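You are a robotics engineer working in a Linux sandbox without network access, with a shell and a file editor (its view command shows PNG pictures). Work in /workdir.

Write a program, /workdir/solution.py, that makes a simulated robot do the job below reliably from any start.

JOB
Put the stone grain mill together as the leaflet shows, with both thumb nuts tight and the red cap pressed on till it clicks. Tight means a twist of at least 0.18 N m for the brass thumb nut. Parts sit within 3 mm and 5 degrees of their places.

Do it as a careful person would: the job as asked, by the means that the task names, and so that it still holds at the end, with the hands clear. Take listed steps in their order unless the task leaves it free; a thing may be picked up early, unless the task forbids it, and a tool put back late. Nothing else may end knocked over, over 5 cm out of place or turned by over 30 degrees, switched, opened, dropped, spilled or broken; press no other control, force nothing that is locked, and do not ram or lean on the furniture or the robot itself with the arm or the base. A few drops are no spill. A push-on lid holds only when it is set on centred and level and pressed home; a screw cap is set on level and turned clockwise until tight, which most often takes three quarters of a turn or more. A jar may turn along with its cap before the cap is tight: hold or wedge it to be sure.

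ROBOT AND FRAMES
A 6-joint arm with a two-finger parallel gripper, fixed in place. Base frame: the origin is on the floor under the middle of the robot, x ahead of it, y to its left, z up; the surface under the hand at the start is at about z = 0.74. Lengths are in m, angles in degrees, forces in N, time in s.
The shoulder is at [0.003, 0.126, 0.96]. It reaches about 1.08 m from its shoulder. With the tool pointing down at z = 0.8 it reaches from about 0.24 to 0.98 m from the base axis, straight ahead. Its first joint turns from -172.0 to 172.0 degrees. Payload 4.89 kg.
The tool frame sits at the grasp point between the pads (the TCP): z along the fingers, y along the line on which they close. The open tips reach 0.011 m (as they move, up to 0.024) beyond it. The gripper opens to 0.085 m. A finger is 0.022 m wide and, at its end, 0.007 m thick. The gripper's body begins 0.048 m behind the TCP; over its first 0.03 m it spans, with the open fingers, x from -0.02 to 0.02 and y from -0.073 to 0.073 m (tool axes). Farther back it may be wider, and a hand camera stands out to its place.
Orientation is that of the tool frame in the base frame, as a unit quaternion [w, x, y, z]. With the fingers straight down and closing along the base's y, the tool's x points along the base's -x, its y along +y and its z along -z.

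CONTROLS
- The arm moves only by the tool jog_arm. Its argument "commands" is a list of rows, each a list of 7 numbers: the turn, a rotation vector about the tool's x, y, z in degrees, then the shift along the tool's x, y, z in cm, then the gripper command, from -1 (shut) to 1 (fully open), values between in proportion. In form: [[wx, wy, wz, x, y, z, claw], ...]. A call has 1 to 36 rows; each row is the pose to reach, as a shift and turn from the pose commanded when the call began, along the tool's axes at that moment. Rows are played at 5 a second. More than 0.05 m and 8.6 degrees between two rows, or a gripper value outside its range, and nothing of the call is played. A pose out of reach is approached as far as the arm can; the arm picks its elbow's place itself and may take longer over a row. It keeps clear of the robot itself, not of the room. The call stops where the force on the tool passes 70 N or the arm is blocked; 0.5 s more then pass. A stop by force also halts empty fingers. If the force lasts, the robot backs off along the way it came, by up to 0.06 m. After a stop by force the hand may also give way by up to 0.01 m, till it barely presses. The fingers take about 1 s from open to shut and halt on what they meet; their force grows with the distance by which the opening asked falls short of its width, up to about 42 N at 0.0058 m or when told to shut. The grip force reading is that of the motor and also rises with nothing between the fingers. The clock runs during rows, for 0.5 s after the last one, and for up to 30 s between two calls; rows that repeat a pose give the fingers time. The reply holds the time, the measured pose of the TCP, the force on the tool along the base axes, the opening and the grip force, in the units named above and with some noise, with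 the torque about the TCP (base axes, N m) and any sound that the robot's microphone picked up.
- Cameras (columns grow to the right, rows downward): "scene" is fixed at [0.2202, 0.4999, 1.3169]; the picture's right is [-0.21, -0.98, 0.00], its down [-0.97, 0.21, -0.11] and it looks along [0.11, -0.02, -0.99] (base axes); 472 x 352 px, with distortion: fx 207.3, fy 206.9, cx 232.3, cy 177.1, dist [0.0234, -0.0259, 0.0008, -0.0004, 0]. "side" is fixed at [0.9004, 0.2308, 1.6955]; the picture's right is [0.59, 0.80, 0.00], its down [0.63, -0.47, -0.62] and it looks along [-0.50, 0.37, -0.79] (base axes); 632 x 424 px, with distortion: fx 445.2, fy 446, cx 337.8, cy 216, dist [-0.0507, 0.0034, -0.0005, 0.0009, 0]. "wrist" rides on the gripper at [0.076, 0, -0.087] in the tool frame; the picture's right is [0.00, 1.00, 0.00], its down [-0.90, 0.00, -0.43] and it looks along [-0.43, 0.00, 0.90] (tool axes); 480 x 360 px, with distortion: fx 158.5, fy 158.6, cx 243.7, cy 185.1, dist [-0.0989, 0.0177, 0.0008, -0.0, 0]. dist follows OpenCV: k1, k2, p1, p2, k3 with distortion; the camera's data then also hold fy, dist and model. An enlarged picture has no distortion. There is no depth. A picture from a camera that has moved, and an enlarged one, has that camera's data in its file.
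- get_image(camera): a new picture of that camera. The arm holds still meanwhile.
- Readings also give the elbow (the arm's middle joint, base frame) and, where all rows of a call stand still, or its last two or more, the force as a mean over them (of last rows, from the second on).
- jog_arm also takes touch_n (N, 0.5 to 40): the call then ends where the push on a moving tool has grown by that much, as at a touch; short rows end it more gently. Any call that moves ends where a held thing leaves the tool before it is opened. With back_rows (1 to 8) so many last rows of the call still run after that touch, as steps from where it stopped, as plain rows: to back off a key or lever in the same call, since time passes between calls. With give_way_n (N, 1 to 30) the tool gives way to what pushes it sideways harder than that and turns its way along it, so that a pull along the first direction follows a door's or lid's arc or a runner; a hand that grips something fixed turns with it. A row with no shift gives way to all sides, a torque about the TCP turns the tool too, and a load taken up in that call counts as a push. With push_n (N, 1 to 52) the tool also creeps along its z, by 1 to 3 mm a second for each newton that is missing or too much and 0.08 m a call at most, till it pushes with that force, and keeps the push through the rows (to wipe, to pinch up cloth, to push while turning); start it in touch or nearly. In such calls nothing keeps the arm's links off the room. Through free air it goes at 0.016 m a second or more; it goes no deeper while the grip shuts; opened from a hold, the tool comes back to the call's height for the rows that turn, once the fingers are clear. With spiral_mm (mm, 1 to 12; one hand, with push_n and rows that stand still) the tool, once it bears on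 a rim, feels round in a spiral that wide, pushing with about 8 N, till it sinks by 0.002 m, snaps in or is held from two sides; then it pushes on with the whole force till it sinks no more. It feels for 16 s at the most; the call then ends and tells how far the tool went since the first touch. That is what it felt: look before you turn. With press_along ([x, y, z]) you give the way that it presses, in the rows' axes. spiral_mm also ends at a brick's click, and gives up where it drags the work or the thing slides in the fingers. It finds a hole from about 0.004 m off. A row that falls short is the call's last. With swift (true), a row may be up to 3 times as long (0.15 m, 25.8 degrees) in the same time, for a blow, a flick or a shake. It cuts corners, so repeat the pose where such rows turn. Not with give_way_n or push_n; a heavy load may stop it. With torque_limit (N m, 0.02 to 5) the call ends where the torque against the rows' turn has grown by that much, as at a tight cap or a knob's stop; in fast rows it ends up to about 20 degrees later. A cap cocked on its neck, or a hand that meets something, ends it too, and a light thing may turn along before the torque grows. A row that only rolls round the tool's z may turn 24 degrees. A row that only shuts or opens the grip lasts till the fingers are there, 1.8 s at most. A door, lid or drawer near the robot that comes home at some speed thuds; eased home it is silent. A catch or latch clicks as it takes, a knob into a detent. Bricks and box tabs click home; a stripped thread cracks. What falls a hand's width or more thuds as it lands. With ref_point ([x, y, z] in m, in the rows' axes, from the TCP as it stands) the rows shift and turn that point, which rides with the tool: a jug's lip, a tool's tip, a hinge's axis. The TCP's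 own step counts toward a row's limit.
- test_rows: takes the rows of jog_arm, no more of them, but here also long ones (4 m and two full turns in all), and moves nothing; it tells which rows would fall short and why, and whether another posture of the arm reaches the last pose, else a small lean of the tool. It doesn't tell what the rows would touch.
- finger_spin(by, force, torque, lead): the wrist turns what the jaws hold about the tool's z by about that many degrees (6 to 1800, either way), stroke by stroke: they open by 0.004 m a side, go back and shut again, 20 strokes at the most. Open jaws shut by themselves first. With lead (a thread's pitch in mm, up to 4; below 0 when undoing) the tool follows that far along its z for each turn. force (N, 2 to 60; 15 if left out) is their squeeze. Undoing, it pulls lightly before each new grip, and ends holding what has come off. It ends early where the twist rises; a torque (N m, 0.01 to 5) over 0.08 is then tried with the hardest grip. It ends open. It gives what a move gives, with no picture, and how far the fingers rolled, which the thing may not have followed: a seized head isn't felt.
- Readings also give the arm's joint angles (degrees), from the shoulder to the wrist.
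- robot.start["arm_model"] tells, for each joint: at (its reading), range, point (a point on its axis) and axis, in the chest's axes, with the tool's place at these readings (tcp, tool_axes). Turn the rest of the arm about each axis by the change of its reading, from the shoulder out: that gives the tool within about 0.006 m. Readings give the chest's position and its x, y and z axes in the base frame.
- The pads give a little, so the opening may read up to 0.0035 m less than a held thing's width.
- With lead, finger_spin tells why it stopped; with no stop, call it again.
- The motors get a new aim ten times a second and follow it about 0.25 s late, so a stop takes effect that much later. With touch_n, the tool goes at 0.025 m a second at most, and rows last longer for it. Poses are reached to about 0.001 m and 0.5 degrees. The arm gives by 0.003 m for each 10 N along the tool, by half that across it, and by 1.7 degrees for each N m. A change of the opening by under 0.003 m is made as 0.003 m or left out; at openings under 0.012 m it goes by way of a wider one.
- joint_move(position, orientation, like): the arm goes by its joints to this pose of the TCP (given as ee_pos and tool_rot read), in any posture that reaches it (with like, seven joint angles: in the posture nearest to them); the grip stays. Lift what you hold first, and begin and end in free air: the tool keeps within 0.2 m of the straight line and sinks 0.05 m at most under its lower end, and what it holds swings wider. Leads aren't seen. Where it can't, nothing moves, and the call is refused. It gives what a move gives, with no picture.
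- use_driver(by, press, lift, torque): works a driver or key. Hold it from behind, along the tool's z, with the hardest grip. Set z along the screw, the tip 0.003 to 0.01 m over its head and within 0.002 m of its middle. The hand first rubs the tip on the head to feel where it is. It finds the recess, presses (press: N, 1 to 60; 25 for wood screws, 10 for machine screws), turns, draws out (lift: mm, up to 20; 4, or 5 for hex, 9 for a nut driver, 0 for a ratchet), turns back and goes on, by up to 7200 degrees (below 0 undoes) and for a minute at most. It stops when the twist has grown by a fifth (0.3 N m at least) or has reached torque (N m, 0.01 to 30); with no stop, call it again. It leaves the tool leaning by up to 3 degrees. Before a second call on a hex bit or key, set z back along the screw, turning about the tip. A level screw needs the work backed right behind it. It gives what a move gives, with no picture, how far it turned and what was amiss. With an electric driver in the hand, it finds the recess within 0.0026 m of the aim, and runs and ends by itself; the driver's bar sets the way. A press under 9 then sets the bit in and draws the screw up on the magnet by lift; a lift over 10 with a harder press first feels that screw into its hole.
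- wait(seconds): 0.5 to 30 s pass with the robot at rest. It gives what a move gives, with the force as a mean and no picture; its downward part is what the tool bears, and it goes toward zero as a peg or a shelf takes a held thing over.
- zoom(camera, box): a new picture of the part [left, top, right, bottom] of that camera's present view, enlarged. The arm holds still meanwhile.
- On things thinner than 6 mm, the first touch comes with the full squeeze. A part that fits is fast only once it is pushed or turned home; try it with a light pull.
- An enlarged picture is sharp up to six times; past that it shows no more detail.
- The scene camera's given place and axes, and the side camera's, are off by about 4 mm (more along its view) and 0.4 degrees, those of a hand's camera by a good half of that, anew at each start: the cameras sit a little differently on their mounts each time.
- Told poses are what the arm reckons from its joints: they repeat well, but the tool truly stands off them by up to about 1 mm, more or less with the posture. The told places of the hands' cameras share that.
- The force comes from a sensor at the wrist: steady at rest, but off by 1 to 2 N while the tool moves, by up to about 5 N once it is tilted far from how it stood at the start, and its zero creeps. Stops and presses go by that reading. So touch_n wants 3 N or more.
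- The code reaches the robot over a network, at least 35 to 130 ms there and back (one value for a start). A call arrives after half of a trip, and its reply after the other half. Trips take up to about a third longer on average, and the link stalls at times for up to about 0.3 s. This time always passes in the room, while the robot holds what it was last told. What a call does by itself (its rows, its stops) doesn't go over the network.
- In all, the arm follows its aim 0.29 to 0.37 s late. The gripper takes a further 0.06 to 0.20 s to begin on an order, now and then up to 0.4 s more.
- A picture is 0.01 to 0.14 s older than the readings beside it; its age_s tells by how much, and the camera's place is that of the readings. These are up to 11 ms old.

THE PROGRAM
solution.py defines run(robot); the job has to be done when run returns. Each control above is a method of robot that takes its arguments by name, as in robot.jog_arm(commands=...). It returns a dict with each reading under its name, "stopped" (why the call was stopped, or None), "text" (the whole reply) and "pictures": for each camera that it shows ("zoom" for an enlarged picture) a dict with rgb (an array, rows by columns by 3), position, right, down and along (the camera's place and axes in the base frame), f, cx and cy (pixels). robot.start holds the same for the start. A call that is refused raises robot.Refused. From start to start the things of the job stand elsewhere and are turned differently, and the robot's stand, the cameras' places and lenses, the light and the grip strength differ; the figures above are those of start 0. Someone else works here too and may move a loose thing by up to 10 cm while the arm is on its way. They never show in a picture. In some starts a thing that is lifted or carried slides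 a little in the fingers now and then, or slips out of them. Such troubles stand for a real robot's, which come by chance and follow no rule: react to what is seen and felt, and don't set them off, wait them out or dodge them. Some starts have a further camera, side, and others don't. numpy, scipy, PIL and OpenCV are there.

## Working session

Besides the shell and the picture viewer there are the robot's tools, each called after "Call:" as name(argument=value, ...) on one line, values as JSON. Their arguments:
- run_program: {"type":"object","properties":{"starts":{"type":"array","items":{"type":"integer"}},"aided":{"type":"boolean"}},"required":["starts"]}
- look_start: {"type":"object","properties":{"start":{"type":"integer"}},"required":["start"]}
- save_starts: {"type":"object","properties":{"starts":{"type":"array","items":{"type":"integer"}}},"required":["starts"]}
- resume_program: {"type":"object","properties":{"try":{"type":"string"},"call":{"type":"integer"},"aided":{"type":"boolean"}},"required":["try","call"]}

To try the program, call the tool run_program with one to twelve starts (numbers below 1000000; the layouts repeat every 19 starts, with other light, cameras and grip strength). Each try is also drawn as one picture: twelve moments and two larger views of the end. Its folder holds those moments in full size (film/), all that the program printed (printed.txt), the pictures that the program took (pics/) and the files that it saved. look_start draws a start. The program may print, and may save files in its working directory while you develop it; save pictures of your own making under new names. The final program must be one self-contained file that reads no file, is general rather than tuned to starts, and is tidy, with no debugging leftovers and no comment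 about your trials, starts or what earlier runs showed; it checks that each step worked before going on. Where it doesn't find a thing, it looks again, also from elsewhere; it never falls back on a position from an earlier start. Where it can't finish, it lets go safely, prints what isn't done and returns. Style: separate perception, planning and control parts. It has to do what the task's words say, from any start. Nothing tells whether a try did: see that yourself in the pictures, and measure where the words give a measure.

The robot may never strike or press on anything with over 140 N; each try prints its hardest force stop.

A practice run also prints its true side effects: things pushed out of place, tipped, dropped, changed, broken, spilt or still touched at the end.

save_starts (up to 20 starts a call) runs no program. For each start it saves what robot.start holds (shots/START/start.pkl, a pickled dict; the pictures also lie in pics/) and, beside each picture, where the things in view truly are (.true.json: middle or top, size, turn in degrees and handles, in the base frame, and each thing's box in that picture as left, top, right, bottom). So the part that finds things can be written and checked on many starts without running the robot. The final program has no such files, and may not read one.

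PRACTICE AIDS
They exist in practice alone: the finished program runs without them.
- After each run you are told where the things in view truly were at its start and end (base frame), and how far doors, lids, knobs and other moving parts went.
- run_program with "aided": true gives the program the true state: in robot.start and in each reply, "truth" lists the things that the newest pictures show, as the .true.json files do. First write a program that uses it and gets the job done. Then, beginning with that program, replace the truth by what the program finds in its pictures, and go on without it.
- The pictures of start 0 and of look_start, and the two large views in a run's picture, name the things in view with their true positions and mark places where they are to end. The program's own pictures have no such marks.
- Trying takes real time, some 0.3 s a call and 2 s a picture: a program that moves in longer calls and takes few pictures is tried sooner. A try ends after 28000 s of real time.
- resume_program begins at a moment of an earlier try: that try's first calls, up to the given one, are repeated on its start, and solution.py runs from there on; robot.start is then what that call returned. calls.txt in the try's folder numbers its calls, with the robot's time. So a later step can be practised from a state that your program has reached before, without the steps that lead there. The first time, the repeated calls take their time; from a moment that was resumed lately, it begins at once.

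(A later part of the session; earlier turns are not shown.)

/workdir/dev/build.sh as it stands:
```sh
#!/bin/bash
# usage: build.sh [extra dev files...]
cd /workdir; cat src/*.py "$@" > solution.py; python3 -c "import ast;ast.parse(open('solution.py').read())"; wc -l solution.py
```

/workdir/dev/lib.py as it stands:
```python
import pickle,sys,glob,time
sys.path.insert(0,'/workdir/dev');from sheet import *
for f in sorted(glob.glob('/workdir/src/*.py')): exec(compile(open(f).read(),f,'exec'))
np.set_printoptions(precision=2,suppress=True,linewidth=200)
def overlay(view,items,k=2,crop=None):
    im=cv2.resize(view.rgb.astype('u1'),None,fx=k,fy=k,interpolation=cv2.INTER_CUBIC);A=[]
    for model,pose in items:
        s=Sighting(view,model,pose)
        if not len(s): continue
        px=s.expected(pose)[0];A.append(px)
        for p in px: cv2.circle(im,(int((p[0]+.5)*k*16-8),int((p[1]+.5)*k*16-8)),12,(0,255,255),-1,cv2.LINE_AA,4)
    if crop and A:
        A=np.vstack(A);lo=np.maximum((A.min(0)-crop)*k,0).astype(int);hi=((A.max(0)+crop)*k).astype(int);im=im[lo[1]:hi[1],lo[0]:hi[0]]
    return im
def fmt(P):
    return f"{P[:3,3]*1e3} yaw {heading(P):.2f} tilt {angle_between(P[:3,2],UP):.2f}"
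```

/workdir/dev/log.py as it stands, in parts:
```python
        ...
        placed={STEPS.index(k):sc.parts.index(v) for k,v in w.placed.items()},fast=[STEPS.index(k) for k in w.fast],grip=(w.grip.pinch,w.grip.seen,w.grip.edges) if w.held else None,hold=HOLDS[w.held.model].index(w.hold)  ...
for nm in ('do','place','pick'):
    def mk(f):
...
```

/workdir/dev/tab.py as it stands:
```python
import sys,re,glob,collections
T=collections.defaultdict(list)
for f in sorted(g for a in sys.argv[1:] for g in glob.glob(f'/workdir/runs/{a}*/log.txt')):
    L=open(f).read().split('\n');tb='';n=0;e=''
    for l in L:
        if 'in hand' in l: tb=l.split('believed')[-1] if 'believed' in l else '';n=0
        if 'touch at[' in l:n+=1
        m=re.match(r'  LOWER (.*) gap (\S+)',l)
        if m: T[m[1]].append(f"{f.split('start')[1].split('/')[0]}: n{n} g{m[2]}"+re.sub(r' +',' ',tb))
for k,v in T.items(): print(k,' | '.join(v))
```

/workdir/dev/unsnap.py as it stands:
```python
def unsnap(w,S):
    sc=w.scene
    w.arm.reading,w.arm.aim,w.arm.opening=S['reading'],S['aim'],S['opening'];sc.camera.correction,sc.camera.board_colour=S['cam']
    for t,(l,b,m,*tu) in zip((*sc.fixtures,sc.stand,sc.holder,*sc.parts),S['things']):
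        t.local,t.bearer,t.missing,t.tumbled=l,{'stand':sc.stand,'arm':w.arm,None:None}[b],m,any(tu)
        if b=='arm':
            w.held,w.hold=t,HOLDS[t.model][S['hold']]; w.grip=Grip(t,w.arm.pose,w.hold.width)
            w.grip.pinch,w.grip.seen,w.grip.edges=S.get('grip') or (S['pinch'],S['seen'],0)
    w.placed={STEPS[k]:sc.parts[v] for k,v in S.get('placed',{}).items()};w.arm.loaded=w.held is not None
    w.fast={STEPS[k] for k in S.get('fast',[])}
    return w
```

```bash
cd /workdir; python3 dev/tab.py 026 | cut -c1-420; cat runs/026_start68/printed.txt | tail -5; ls runs/026_start68; awk '/^do \[.hopper/{p=1} /^do \[.sleeve/{p=0} p' runs/026_start57/log.txt | cut -c1-150
```

```text
sleeve 57: n1 g0.1 [-0.32 -0.25 0.75] tilt 0/0.5 | 57: n0 g-0.6 [ 0.16 -0.2 0.69] tilt 0/0.4 | 57: n0 g-1.0 [ 0.17 -0.56 0.15] tilt 0/0.3 | 62: n0 g-0.7 [ 0.52 0. -0.98] tilt 0/0.1 | 62: n1 g-0.1 [-0.45 0.11 -0.3 ] tilt 0/0.1 | 66: n0 g-0.3 [ 0.26 -0.71 0.33] tilt 0/0.5 | 66: n0 g0.1 [ 0.76 -0.39 0.75] tilt 0/0.3 | 67: n1 g-0.0 [-0.14 -0.39 0.25] tilt 0/0.2 | 67: n1 g0.5 [0.33 0.51 0.48] tilt 0/0.2 | 67: n1 g0.0 [-0.
bronze bush 57: n1 g-0.7 [-0.44 0.44 0.93] tilt 0/0.3 | 61: n2 g-0.4 [ 0.41 0.89 -0.86] tilt 1/0.5 | 62: n0 g-0.7 [ 0.64 -0.25 0.43] tilt 1/0.3 | 66: n4 g-1.0 [-0.17 -0.31 -0.38] tilt 0/0.3 | 67: n0 g0.1 [-0.48 -0.38 1.06] tilt 0/0.2 | 68: n1 g-0.3 [-0.33 0.06 1.49] tilt 0/0.5 | 70: n1 g-0.7 [-0.08 -0.36 -0.09] tilt 0/0.3 | 75: n2 g-0.2 [-0.02 0.56 0.75] tilt 0/0.2
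bed stone 57: n1 g-0.5 [-0.47 -0.05 0.54] tilt 1/0.6 | 61: n1 g-0.5 [ 0.81 -0.92 -0.46] tilt 1/0.5 | 62: n1 g-0.9 [ 0.77 -0.49 -0.88] tilt 0/0.8 | 66: n2 g-1.1 [-0.62 0.3 0.11] tilt 0/0.2 | 67: n1 g-0.2 [-0.07 -0.68 -0.43] tilt 1/0.2 | 68: n1 g-0.7 [0.57 0.04 0.64] tilt 1/0.1 | 70: n0 g-0.5 [-0.44 -0.47 0.44] tilt 1/0.4 | 75: n1 g-0.2 [-1.04 -0.33 0.44] tilt 2/0.8
spindle 57: n1 g-0.3 [ 0.95 -0.53 -0.5 ] tilt 0/0.2 | 61: n1 g1.4 [ 0.16 -1.4 -0.18] tilt 0/0.3 | 62: n1 g-0.0 [-0.05 0.69 -0.73] tilt 0/0.3 | 66: n0 g-0.5 [-0.31 -0.15 -0.18] tilt 0/0.1 | 67: n0 g-0.2 [ 0.46 -0.19 -0.06] tilt 0/0.2 | 68: n1 g0.2 [0.32 0.03 0.16] tilt 0/0.3 | 70: n0 g-0.7 [ 0.82 -0.33 -1.1 ] tilt 0/0.4 | 75: n0 g-1.1 [ 0.56 -0.14 -1.17] tilt 0/0.2
white ring 57: n0 g-2.3 [-4.03 -0.83 1.44] tilt 59/90.7 | 57: n0 g-1.9 [ 0.08 -0.35 2.33] tilt 0/0.5 | 61: n0 g-2.4 [-0.12 0.45 -0.57] tilt 0/0.1 | 62: n0 g-2.3 [ 0.34 -0.53 0.64] tilt 0/0.3 | 66: n0 g-2.7 [-0.26 0.3 0.76] tilt 0/0.5 | 67: n1 g-1.3 [-1.45 -0.06 -1.02] tilt 68/90.7 | 67: n0 g-2.8 [ 0.77 -0.45 1.63] tilt 0/0.7 | 68: n0 g-2.4 [ 0.35 -0.65 0.49] tilt 0/0.2 | 70: n0 g-2.7 [-0. 0.09 -0.75] tilt 0/0.5 | 75:
runner stone 57: n1 g-1.4 [0.5 0.45 0.24] tilt 0/0.2 | 62: n1 g-0.8 [ 0.49 0.85 -0.47] tilt 0/0.4 | 66: n1 g-0.6 [-0.46 -0.34 -0.18] tilt 0/0.3 | 66: n1 g-0.5 [-0.51 0.12 0.69] tilt 0/0.2 | 67: n0 g-1.4 [ 0.64 0.01 -0.62] tilt 0/0.3 | 68: n0 g-1.0 [0.49 0.02 0.26] tilt 0/0.4 | 70: n0 g-1.5 [ 0.17 -0.58 -0.95] tilt 0/0.4 | 75: n0 g-0.5 [0.04 0.27 0.59] tilt 0/0.1
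casing 57: n1 g0.3 [ 0.51 -0.41 1.12] tilt 1/0.7 | 62: n1 g0.9 [-0.36 -0.24 -1.17] tilt 2/1.0 | 66: n1 g0.4 [ 0.68 0.02 -0.55] tilt 3/0.7 | 67: n1 g0.7 [-0.22 -0.29 0.74] tilt 1/0.6 | 68: n1 g1.1 [ 0.36 -0.38 -0.33] tilt 3/0.8 | 70: n1 g0.3 [-0.19 -0.57 0.93] tilt 1/0.7 | 75: n1 g-0.5 [-1.07 -0.83 -0.64] tilt 2/0.9
hopper 57: n0 g-0.3 [ 0.41 -1.51 0.09] tilt 2/0.3 | 62: n1 g1.5 [ 0.45 -1.78 2.95] tilt 1/0.8 | 66: n0 g-0.3 [0.56 0.23 0.85] tilt 0/0.9 | 67: n1 g-0.0 [0.38 1.36 1.62] tilt 0/1.3 | 68: n1 g-0.6 [0.52 0.41 1.76] tilt 2/1.0 | 70: n1 g-0.4 [ 0.54 -1.25 0.12] tilt 2/0.4 | 75: n1 g-0.5 [ 0.59 -1.03 1.44] tilt 1/0.9
bridge bar 57: n1 g0.7 [-0.31 -0.7 0.53] tilt 0/0.2 | 62: n1 g0.3 [-0.61 -0.23 0.34] tilt 1/0.3 | 66: n1 g0.4 [0.48 0.92 0.56] tilt 0/0.1 | 67: n1 g0.1 [1.06 0.63 0.77] tilt 0/0.1 | 68: n1 g0.4 [-0.32 0.31 0.75] tilt 0/0.2 | 70: n1 g0.3 [-0.18 -0.06 0.85] tilt 0/0.2 | 75: n1 g0.2 [ 0.37 -0.02 0.46] tilt 0/0.2
thumb nut 57: n1 g0.3 [0.02 0.06 0.78] tilt 0/0.1 | 57: n1 g-1.1 [ 1.18 0.04 -0.2 ] tilt 0/0.2 | 62: n1 g-0.2 [-0.66 -0.6 -0.14] tilt 0/0.3 | 62: n1 g-0.9 [ 0.94 0.16 -0.41] tilt 0/0.2 | 66: n1 g0.4 [-0.56 0.64 0.85] tilt 0/0.6 | 66: n1 g-0.8 [ 1.5 -0.12 -0.58] tilt 0/0.2 | 67: n0 g-0.3 [ 0.24 -0.06 -0.2 ] tilt 0/0.6 | 67: n1 g-0.4 [0.34 0.28 0.64] tilt 0/0.4 | 68: n1 g-0.3 [-0.08 0.11 0.83] tilt 0/0.3 | 68: n1 g-0.6
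crank 57: n1 g-1.0 [ 0.17 -0.31 0.61] tilt 0/0.3 | 62: n5 g-1.0 [-0.33 0.2 -0.03] tilt 1/0.4 | 62: n0 g-0.2 [ 0.21 0.13 -0.27] tilt 0/0.4 | 66: n4 g0.4 [-1.05 1.63 -2.31] tilt 3/0.4 | 66: n0 g-1.2 [ 0.31 -0.57 -0.48] tilt 0/0.2 | 67: n0 g-0.6 [-0.53 -0.18 -0.64] tilt 1/0.3 | 68: n0 g0.0 [-0.08 0.12 0.23] tilt 87/87.8 | 68: n0 g-0.2 [-0.85 -0.65 -0.33] tilt 0/0.3 | 75: n1 g-0.2 [-0.14 -0.44 0.15] tilt 87/86.8 | 75: n0
red cap 57: n0 g-1.6 [-0.31 -0.34 0.69] tilt 0/0.2 | 62: n1 g-0.9 [ 0.43 -0.21 0.72] tilt 0/0.3 | 66: n0 g-1.3 [ 0.84 -0.4 0.07] tilt 0/0.2 | 67: n0 g-1.6 [-0.19 -0.1 0.78] tilt 0/0.3 | 68: n0 g-1.3 [-0.7 -0.38 0.86] tilt 0/0.2
END real 1169 s, cpu 105, sim 1526 s, calls 666
calls.txt
dbg.pkl
film
film.png
log.txt
pics
printed.txt
solution.py
do ['hopper'] #380 t=810
    see stand #386 e0.67 p0.62 s0.78 d[-0.05 -0.05  0.01 -0.02 -0.04 -0.08]
    see casing #386 e0.85 p0.38 s0.54 d[ 0.11  1.01 -0.22 -0.02 -0.   -0.  ]
pick ['hopper'] #386 t=819
    see hopper #390 e0.71 p0.88 s0.66 d[-0.4   0.24 -0.73  0.23  0.23 -1.74]
!!! SETBACK the fingers missed the hopper #396
do ['hopper'] #397 t=842
find_missing ['hopper'] #397
   hopper found [638.92 598.69  25.93] yaw 1.4 tilt 0.1 cpu 1 [([0.639, 0.598, 0.778], 0)]
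    see stand #409 e0.68 p0.60 s0.52 d[ 0.07  0.15  0.32 -0.02 -0.1  -0.05]
    see casing #409 e0.81 p0.30 s0.53 d[ 0.03  0.09  0.03 -0.06  0.03 -0.  ]
pick ['hopper'] #409 t=870
    see hopper #413 e0.70 p0.81 s0.63 d[-0.42 -0.21  0.35  0.09  0.15  1.47]
    see hopper #419 e0.70 p0.71 s0.49 d[ 1.45  0.25 -0.61  1.03  0.41  0.32]
    in hand  d [ 0.74  0.19 -0.    0.92  0.05 -0.65] true-believed [ 0.34 -1.51  0.08] tilt 0/1.0
  held hopper hold 0 w 4.9 lean 32 F [ 1.03  1.44 -2.25]
place ['hopper'] #420 t=892
    review stand e0.65 p0.57 s0.47
    see hopper #423 e0.65 p0.82 s0.48 d[-0.32  0.05 -0.08 -0.4  -1.14 -0.15]
    in hand  d [-0.19 -0.17  0.08 -0.2   0.37  0.19] true-believed [ 0.41 -1.51  0.09] tilt 2/0.3
  trim err [ 0.67 -0.94  0.28] [ 0.54 -0.22 -0.17]
  LOWER hopper gap -0.3 in stand [ -2.07   0.35 113.73] yaw 140.4 tilt 0.4 F [0.98 2.38 1.98]
inspect ['hopper'] #431 t=921
    see stand #436 e0.74 p0.66 s0.69 d[-0.35  0.26  0.19  0.04 -0.03  0.12]
    see hopper #436 e0.80 p0.66 s0.69 d[ 1.18  1.98 -0.03 -0.04  0.19 -2.16]
  INSPECT hopper [-2.1  -0.82 -0.03 -0.09 -0.17  0.27]
  TRUE copper hopper [ -2.   -0.1 140. ] foot 114 yaw -264.0 tilt 0 | stand [0.369, 0.494, 0.851] 177.0
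```

```bash
cd /workdir; grep -h "held hopper\|held casing" runs/02[3-6]*/log.txt | awk '{print $2,$6,$8}' | sort | tr '\n' ';'; sed -n 393,398p runs/026_start57/calls.txt | cut -c1-250; python3 dev/dbg.py 026_start57 386-423
```

```text
casing 10.0 40;casing 10.1 40;casing 40 [;casing 40 [;casing 40 [-0.4;casing 40 [-0.86;casing 40 [-2.39;casing 40 [-3.04;casing 48 [-0.83;casing 9.5 40;casing 9.5 40;casing 9.6 40;casing 9.6 40;casing 9.9 40;hopper 2.7 40;hopper 2.7 40;hopper 2.8 40;hopper 3.2 40;hopper 31 [;hopper 39 [-0.43;hopper 4.5 40;hopper 4.8 40;hopper 4.9 32;hopper 40 [-0.79;hopper 40 [-1.07;hopper 40 [-2.03;hopper 40 [-2.22;393 833.3 s zoom
394 836.5 s jog_arm
395 838.5 s jog_arm
396 840.6 s jog_arm
397 842.5 s jog_arm
398 849.8 s jog_arm
```

View /workdir/m1.png

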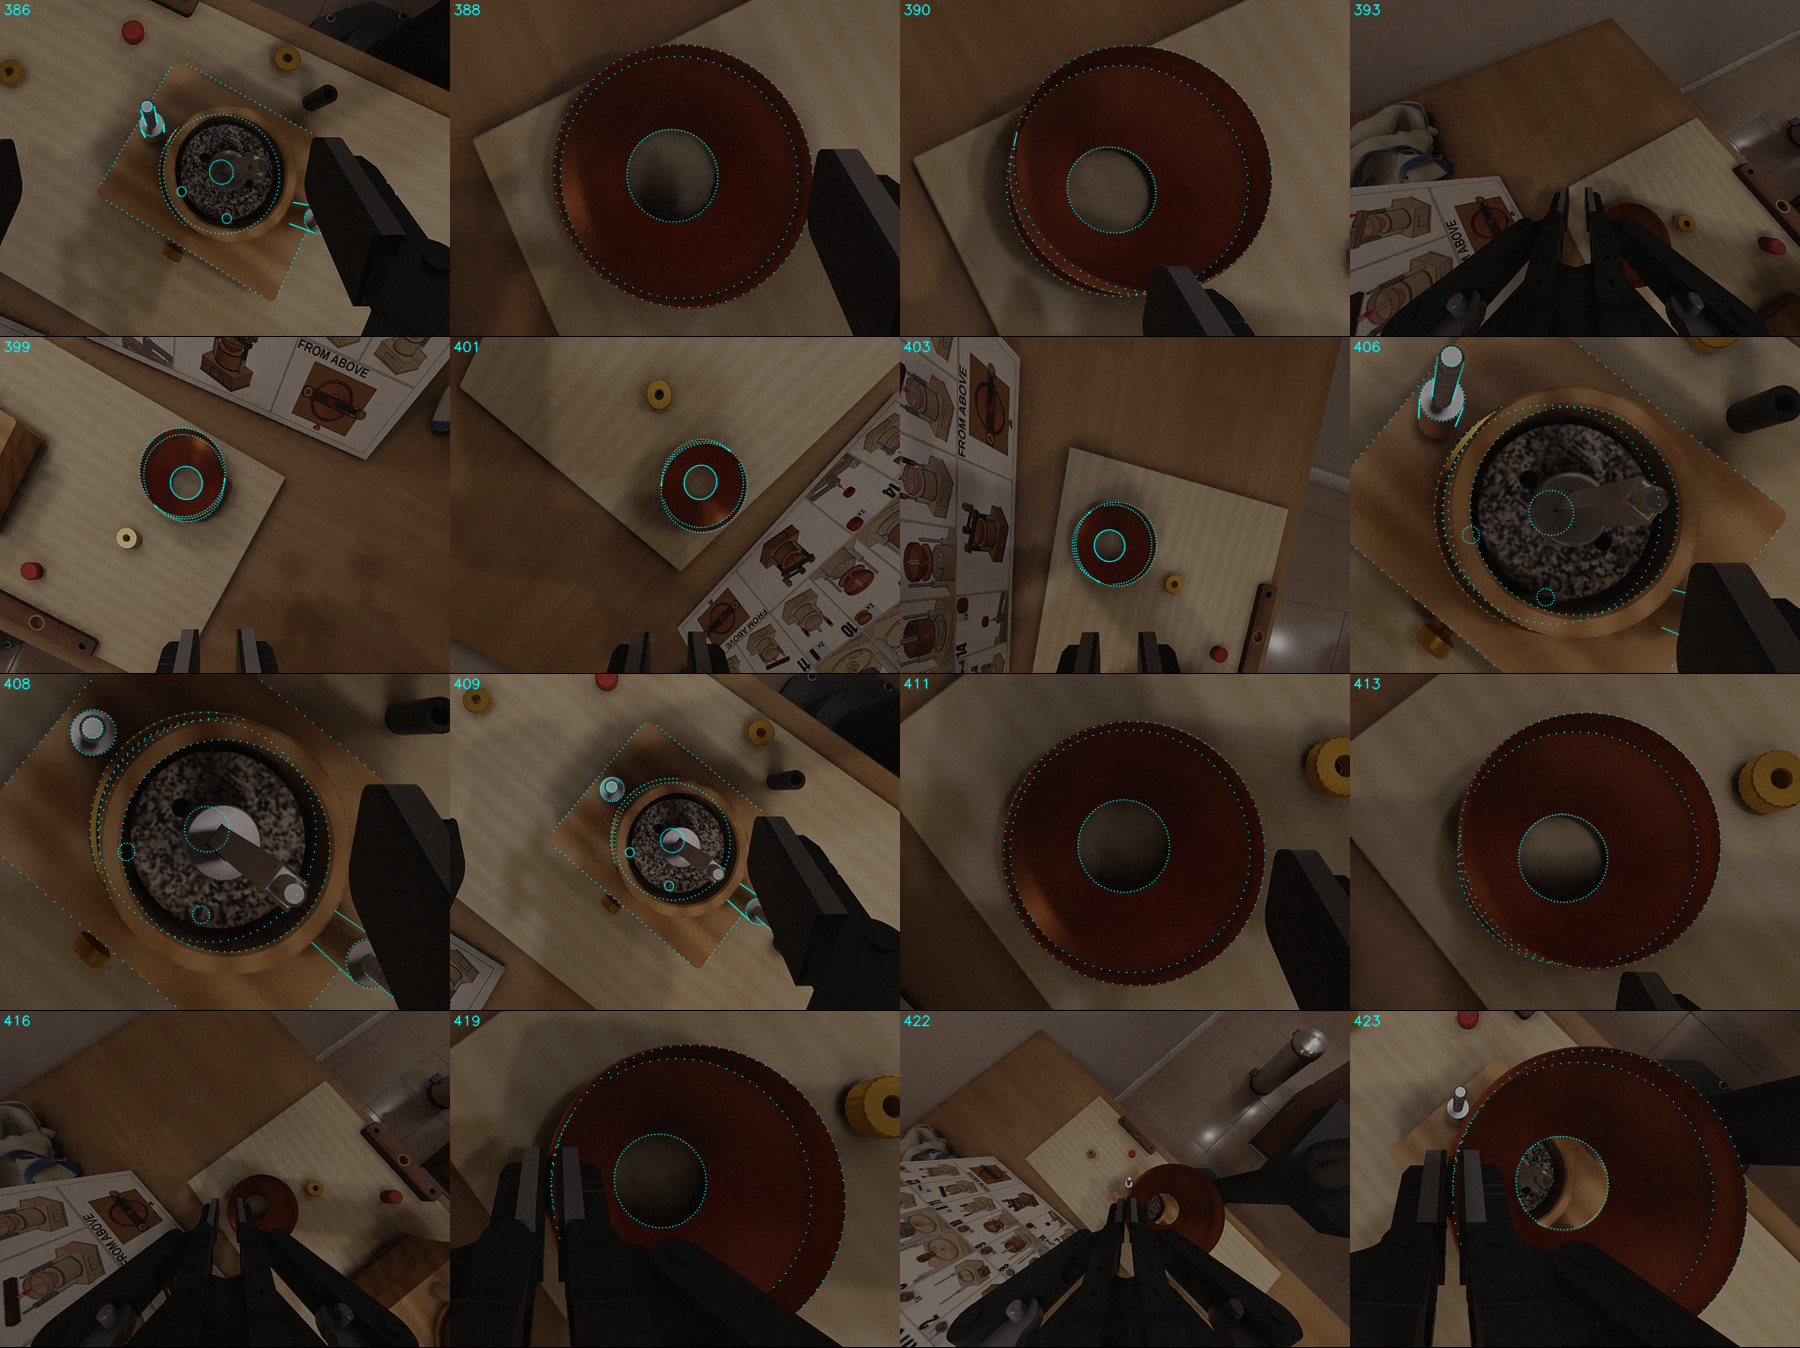

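```bash
cd /workdir; sed -i "s/for nm in ('do','place','pick'):/for nm in ('do','place','pick','inspect'):/" dev/log.py; dev/build.sh dev/log.py
```

```text
2428 solution.py
```

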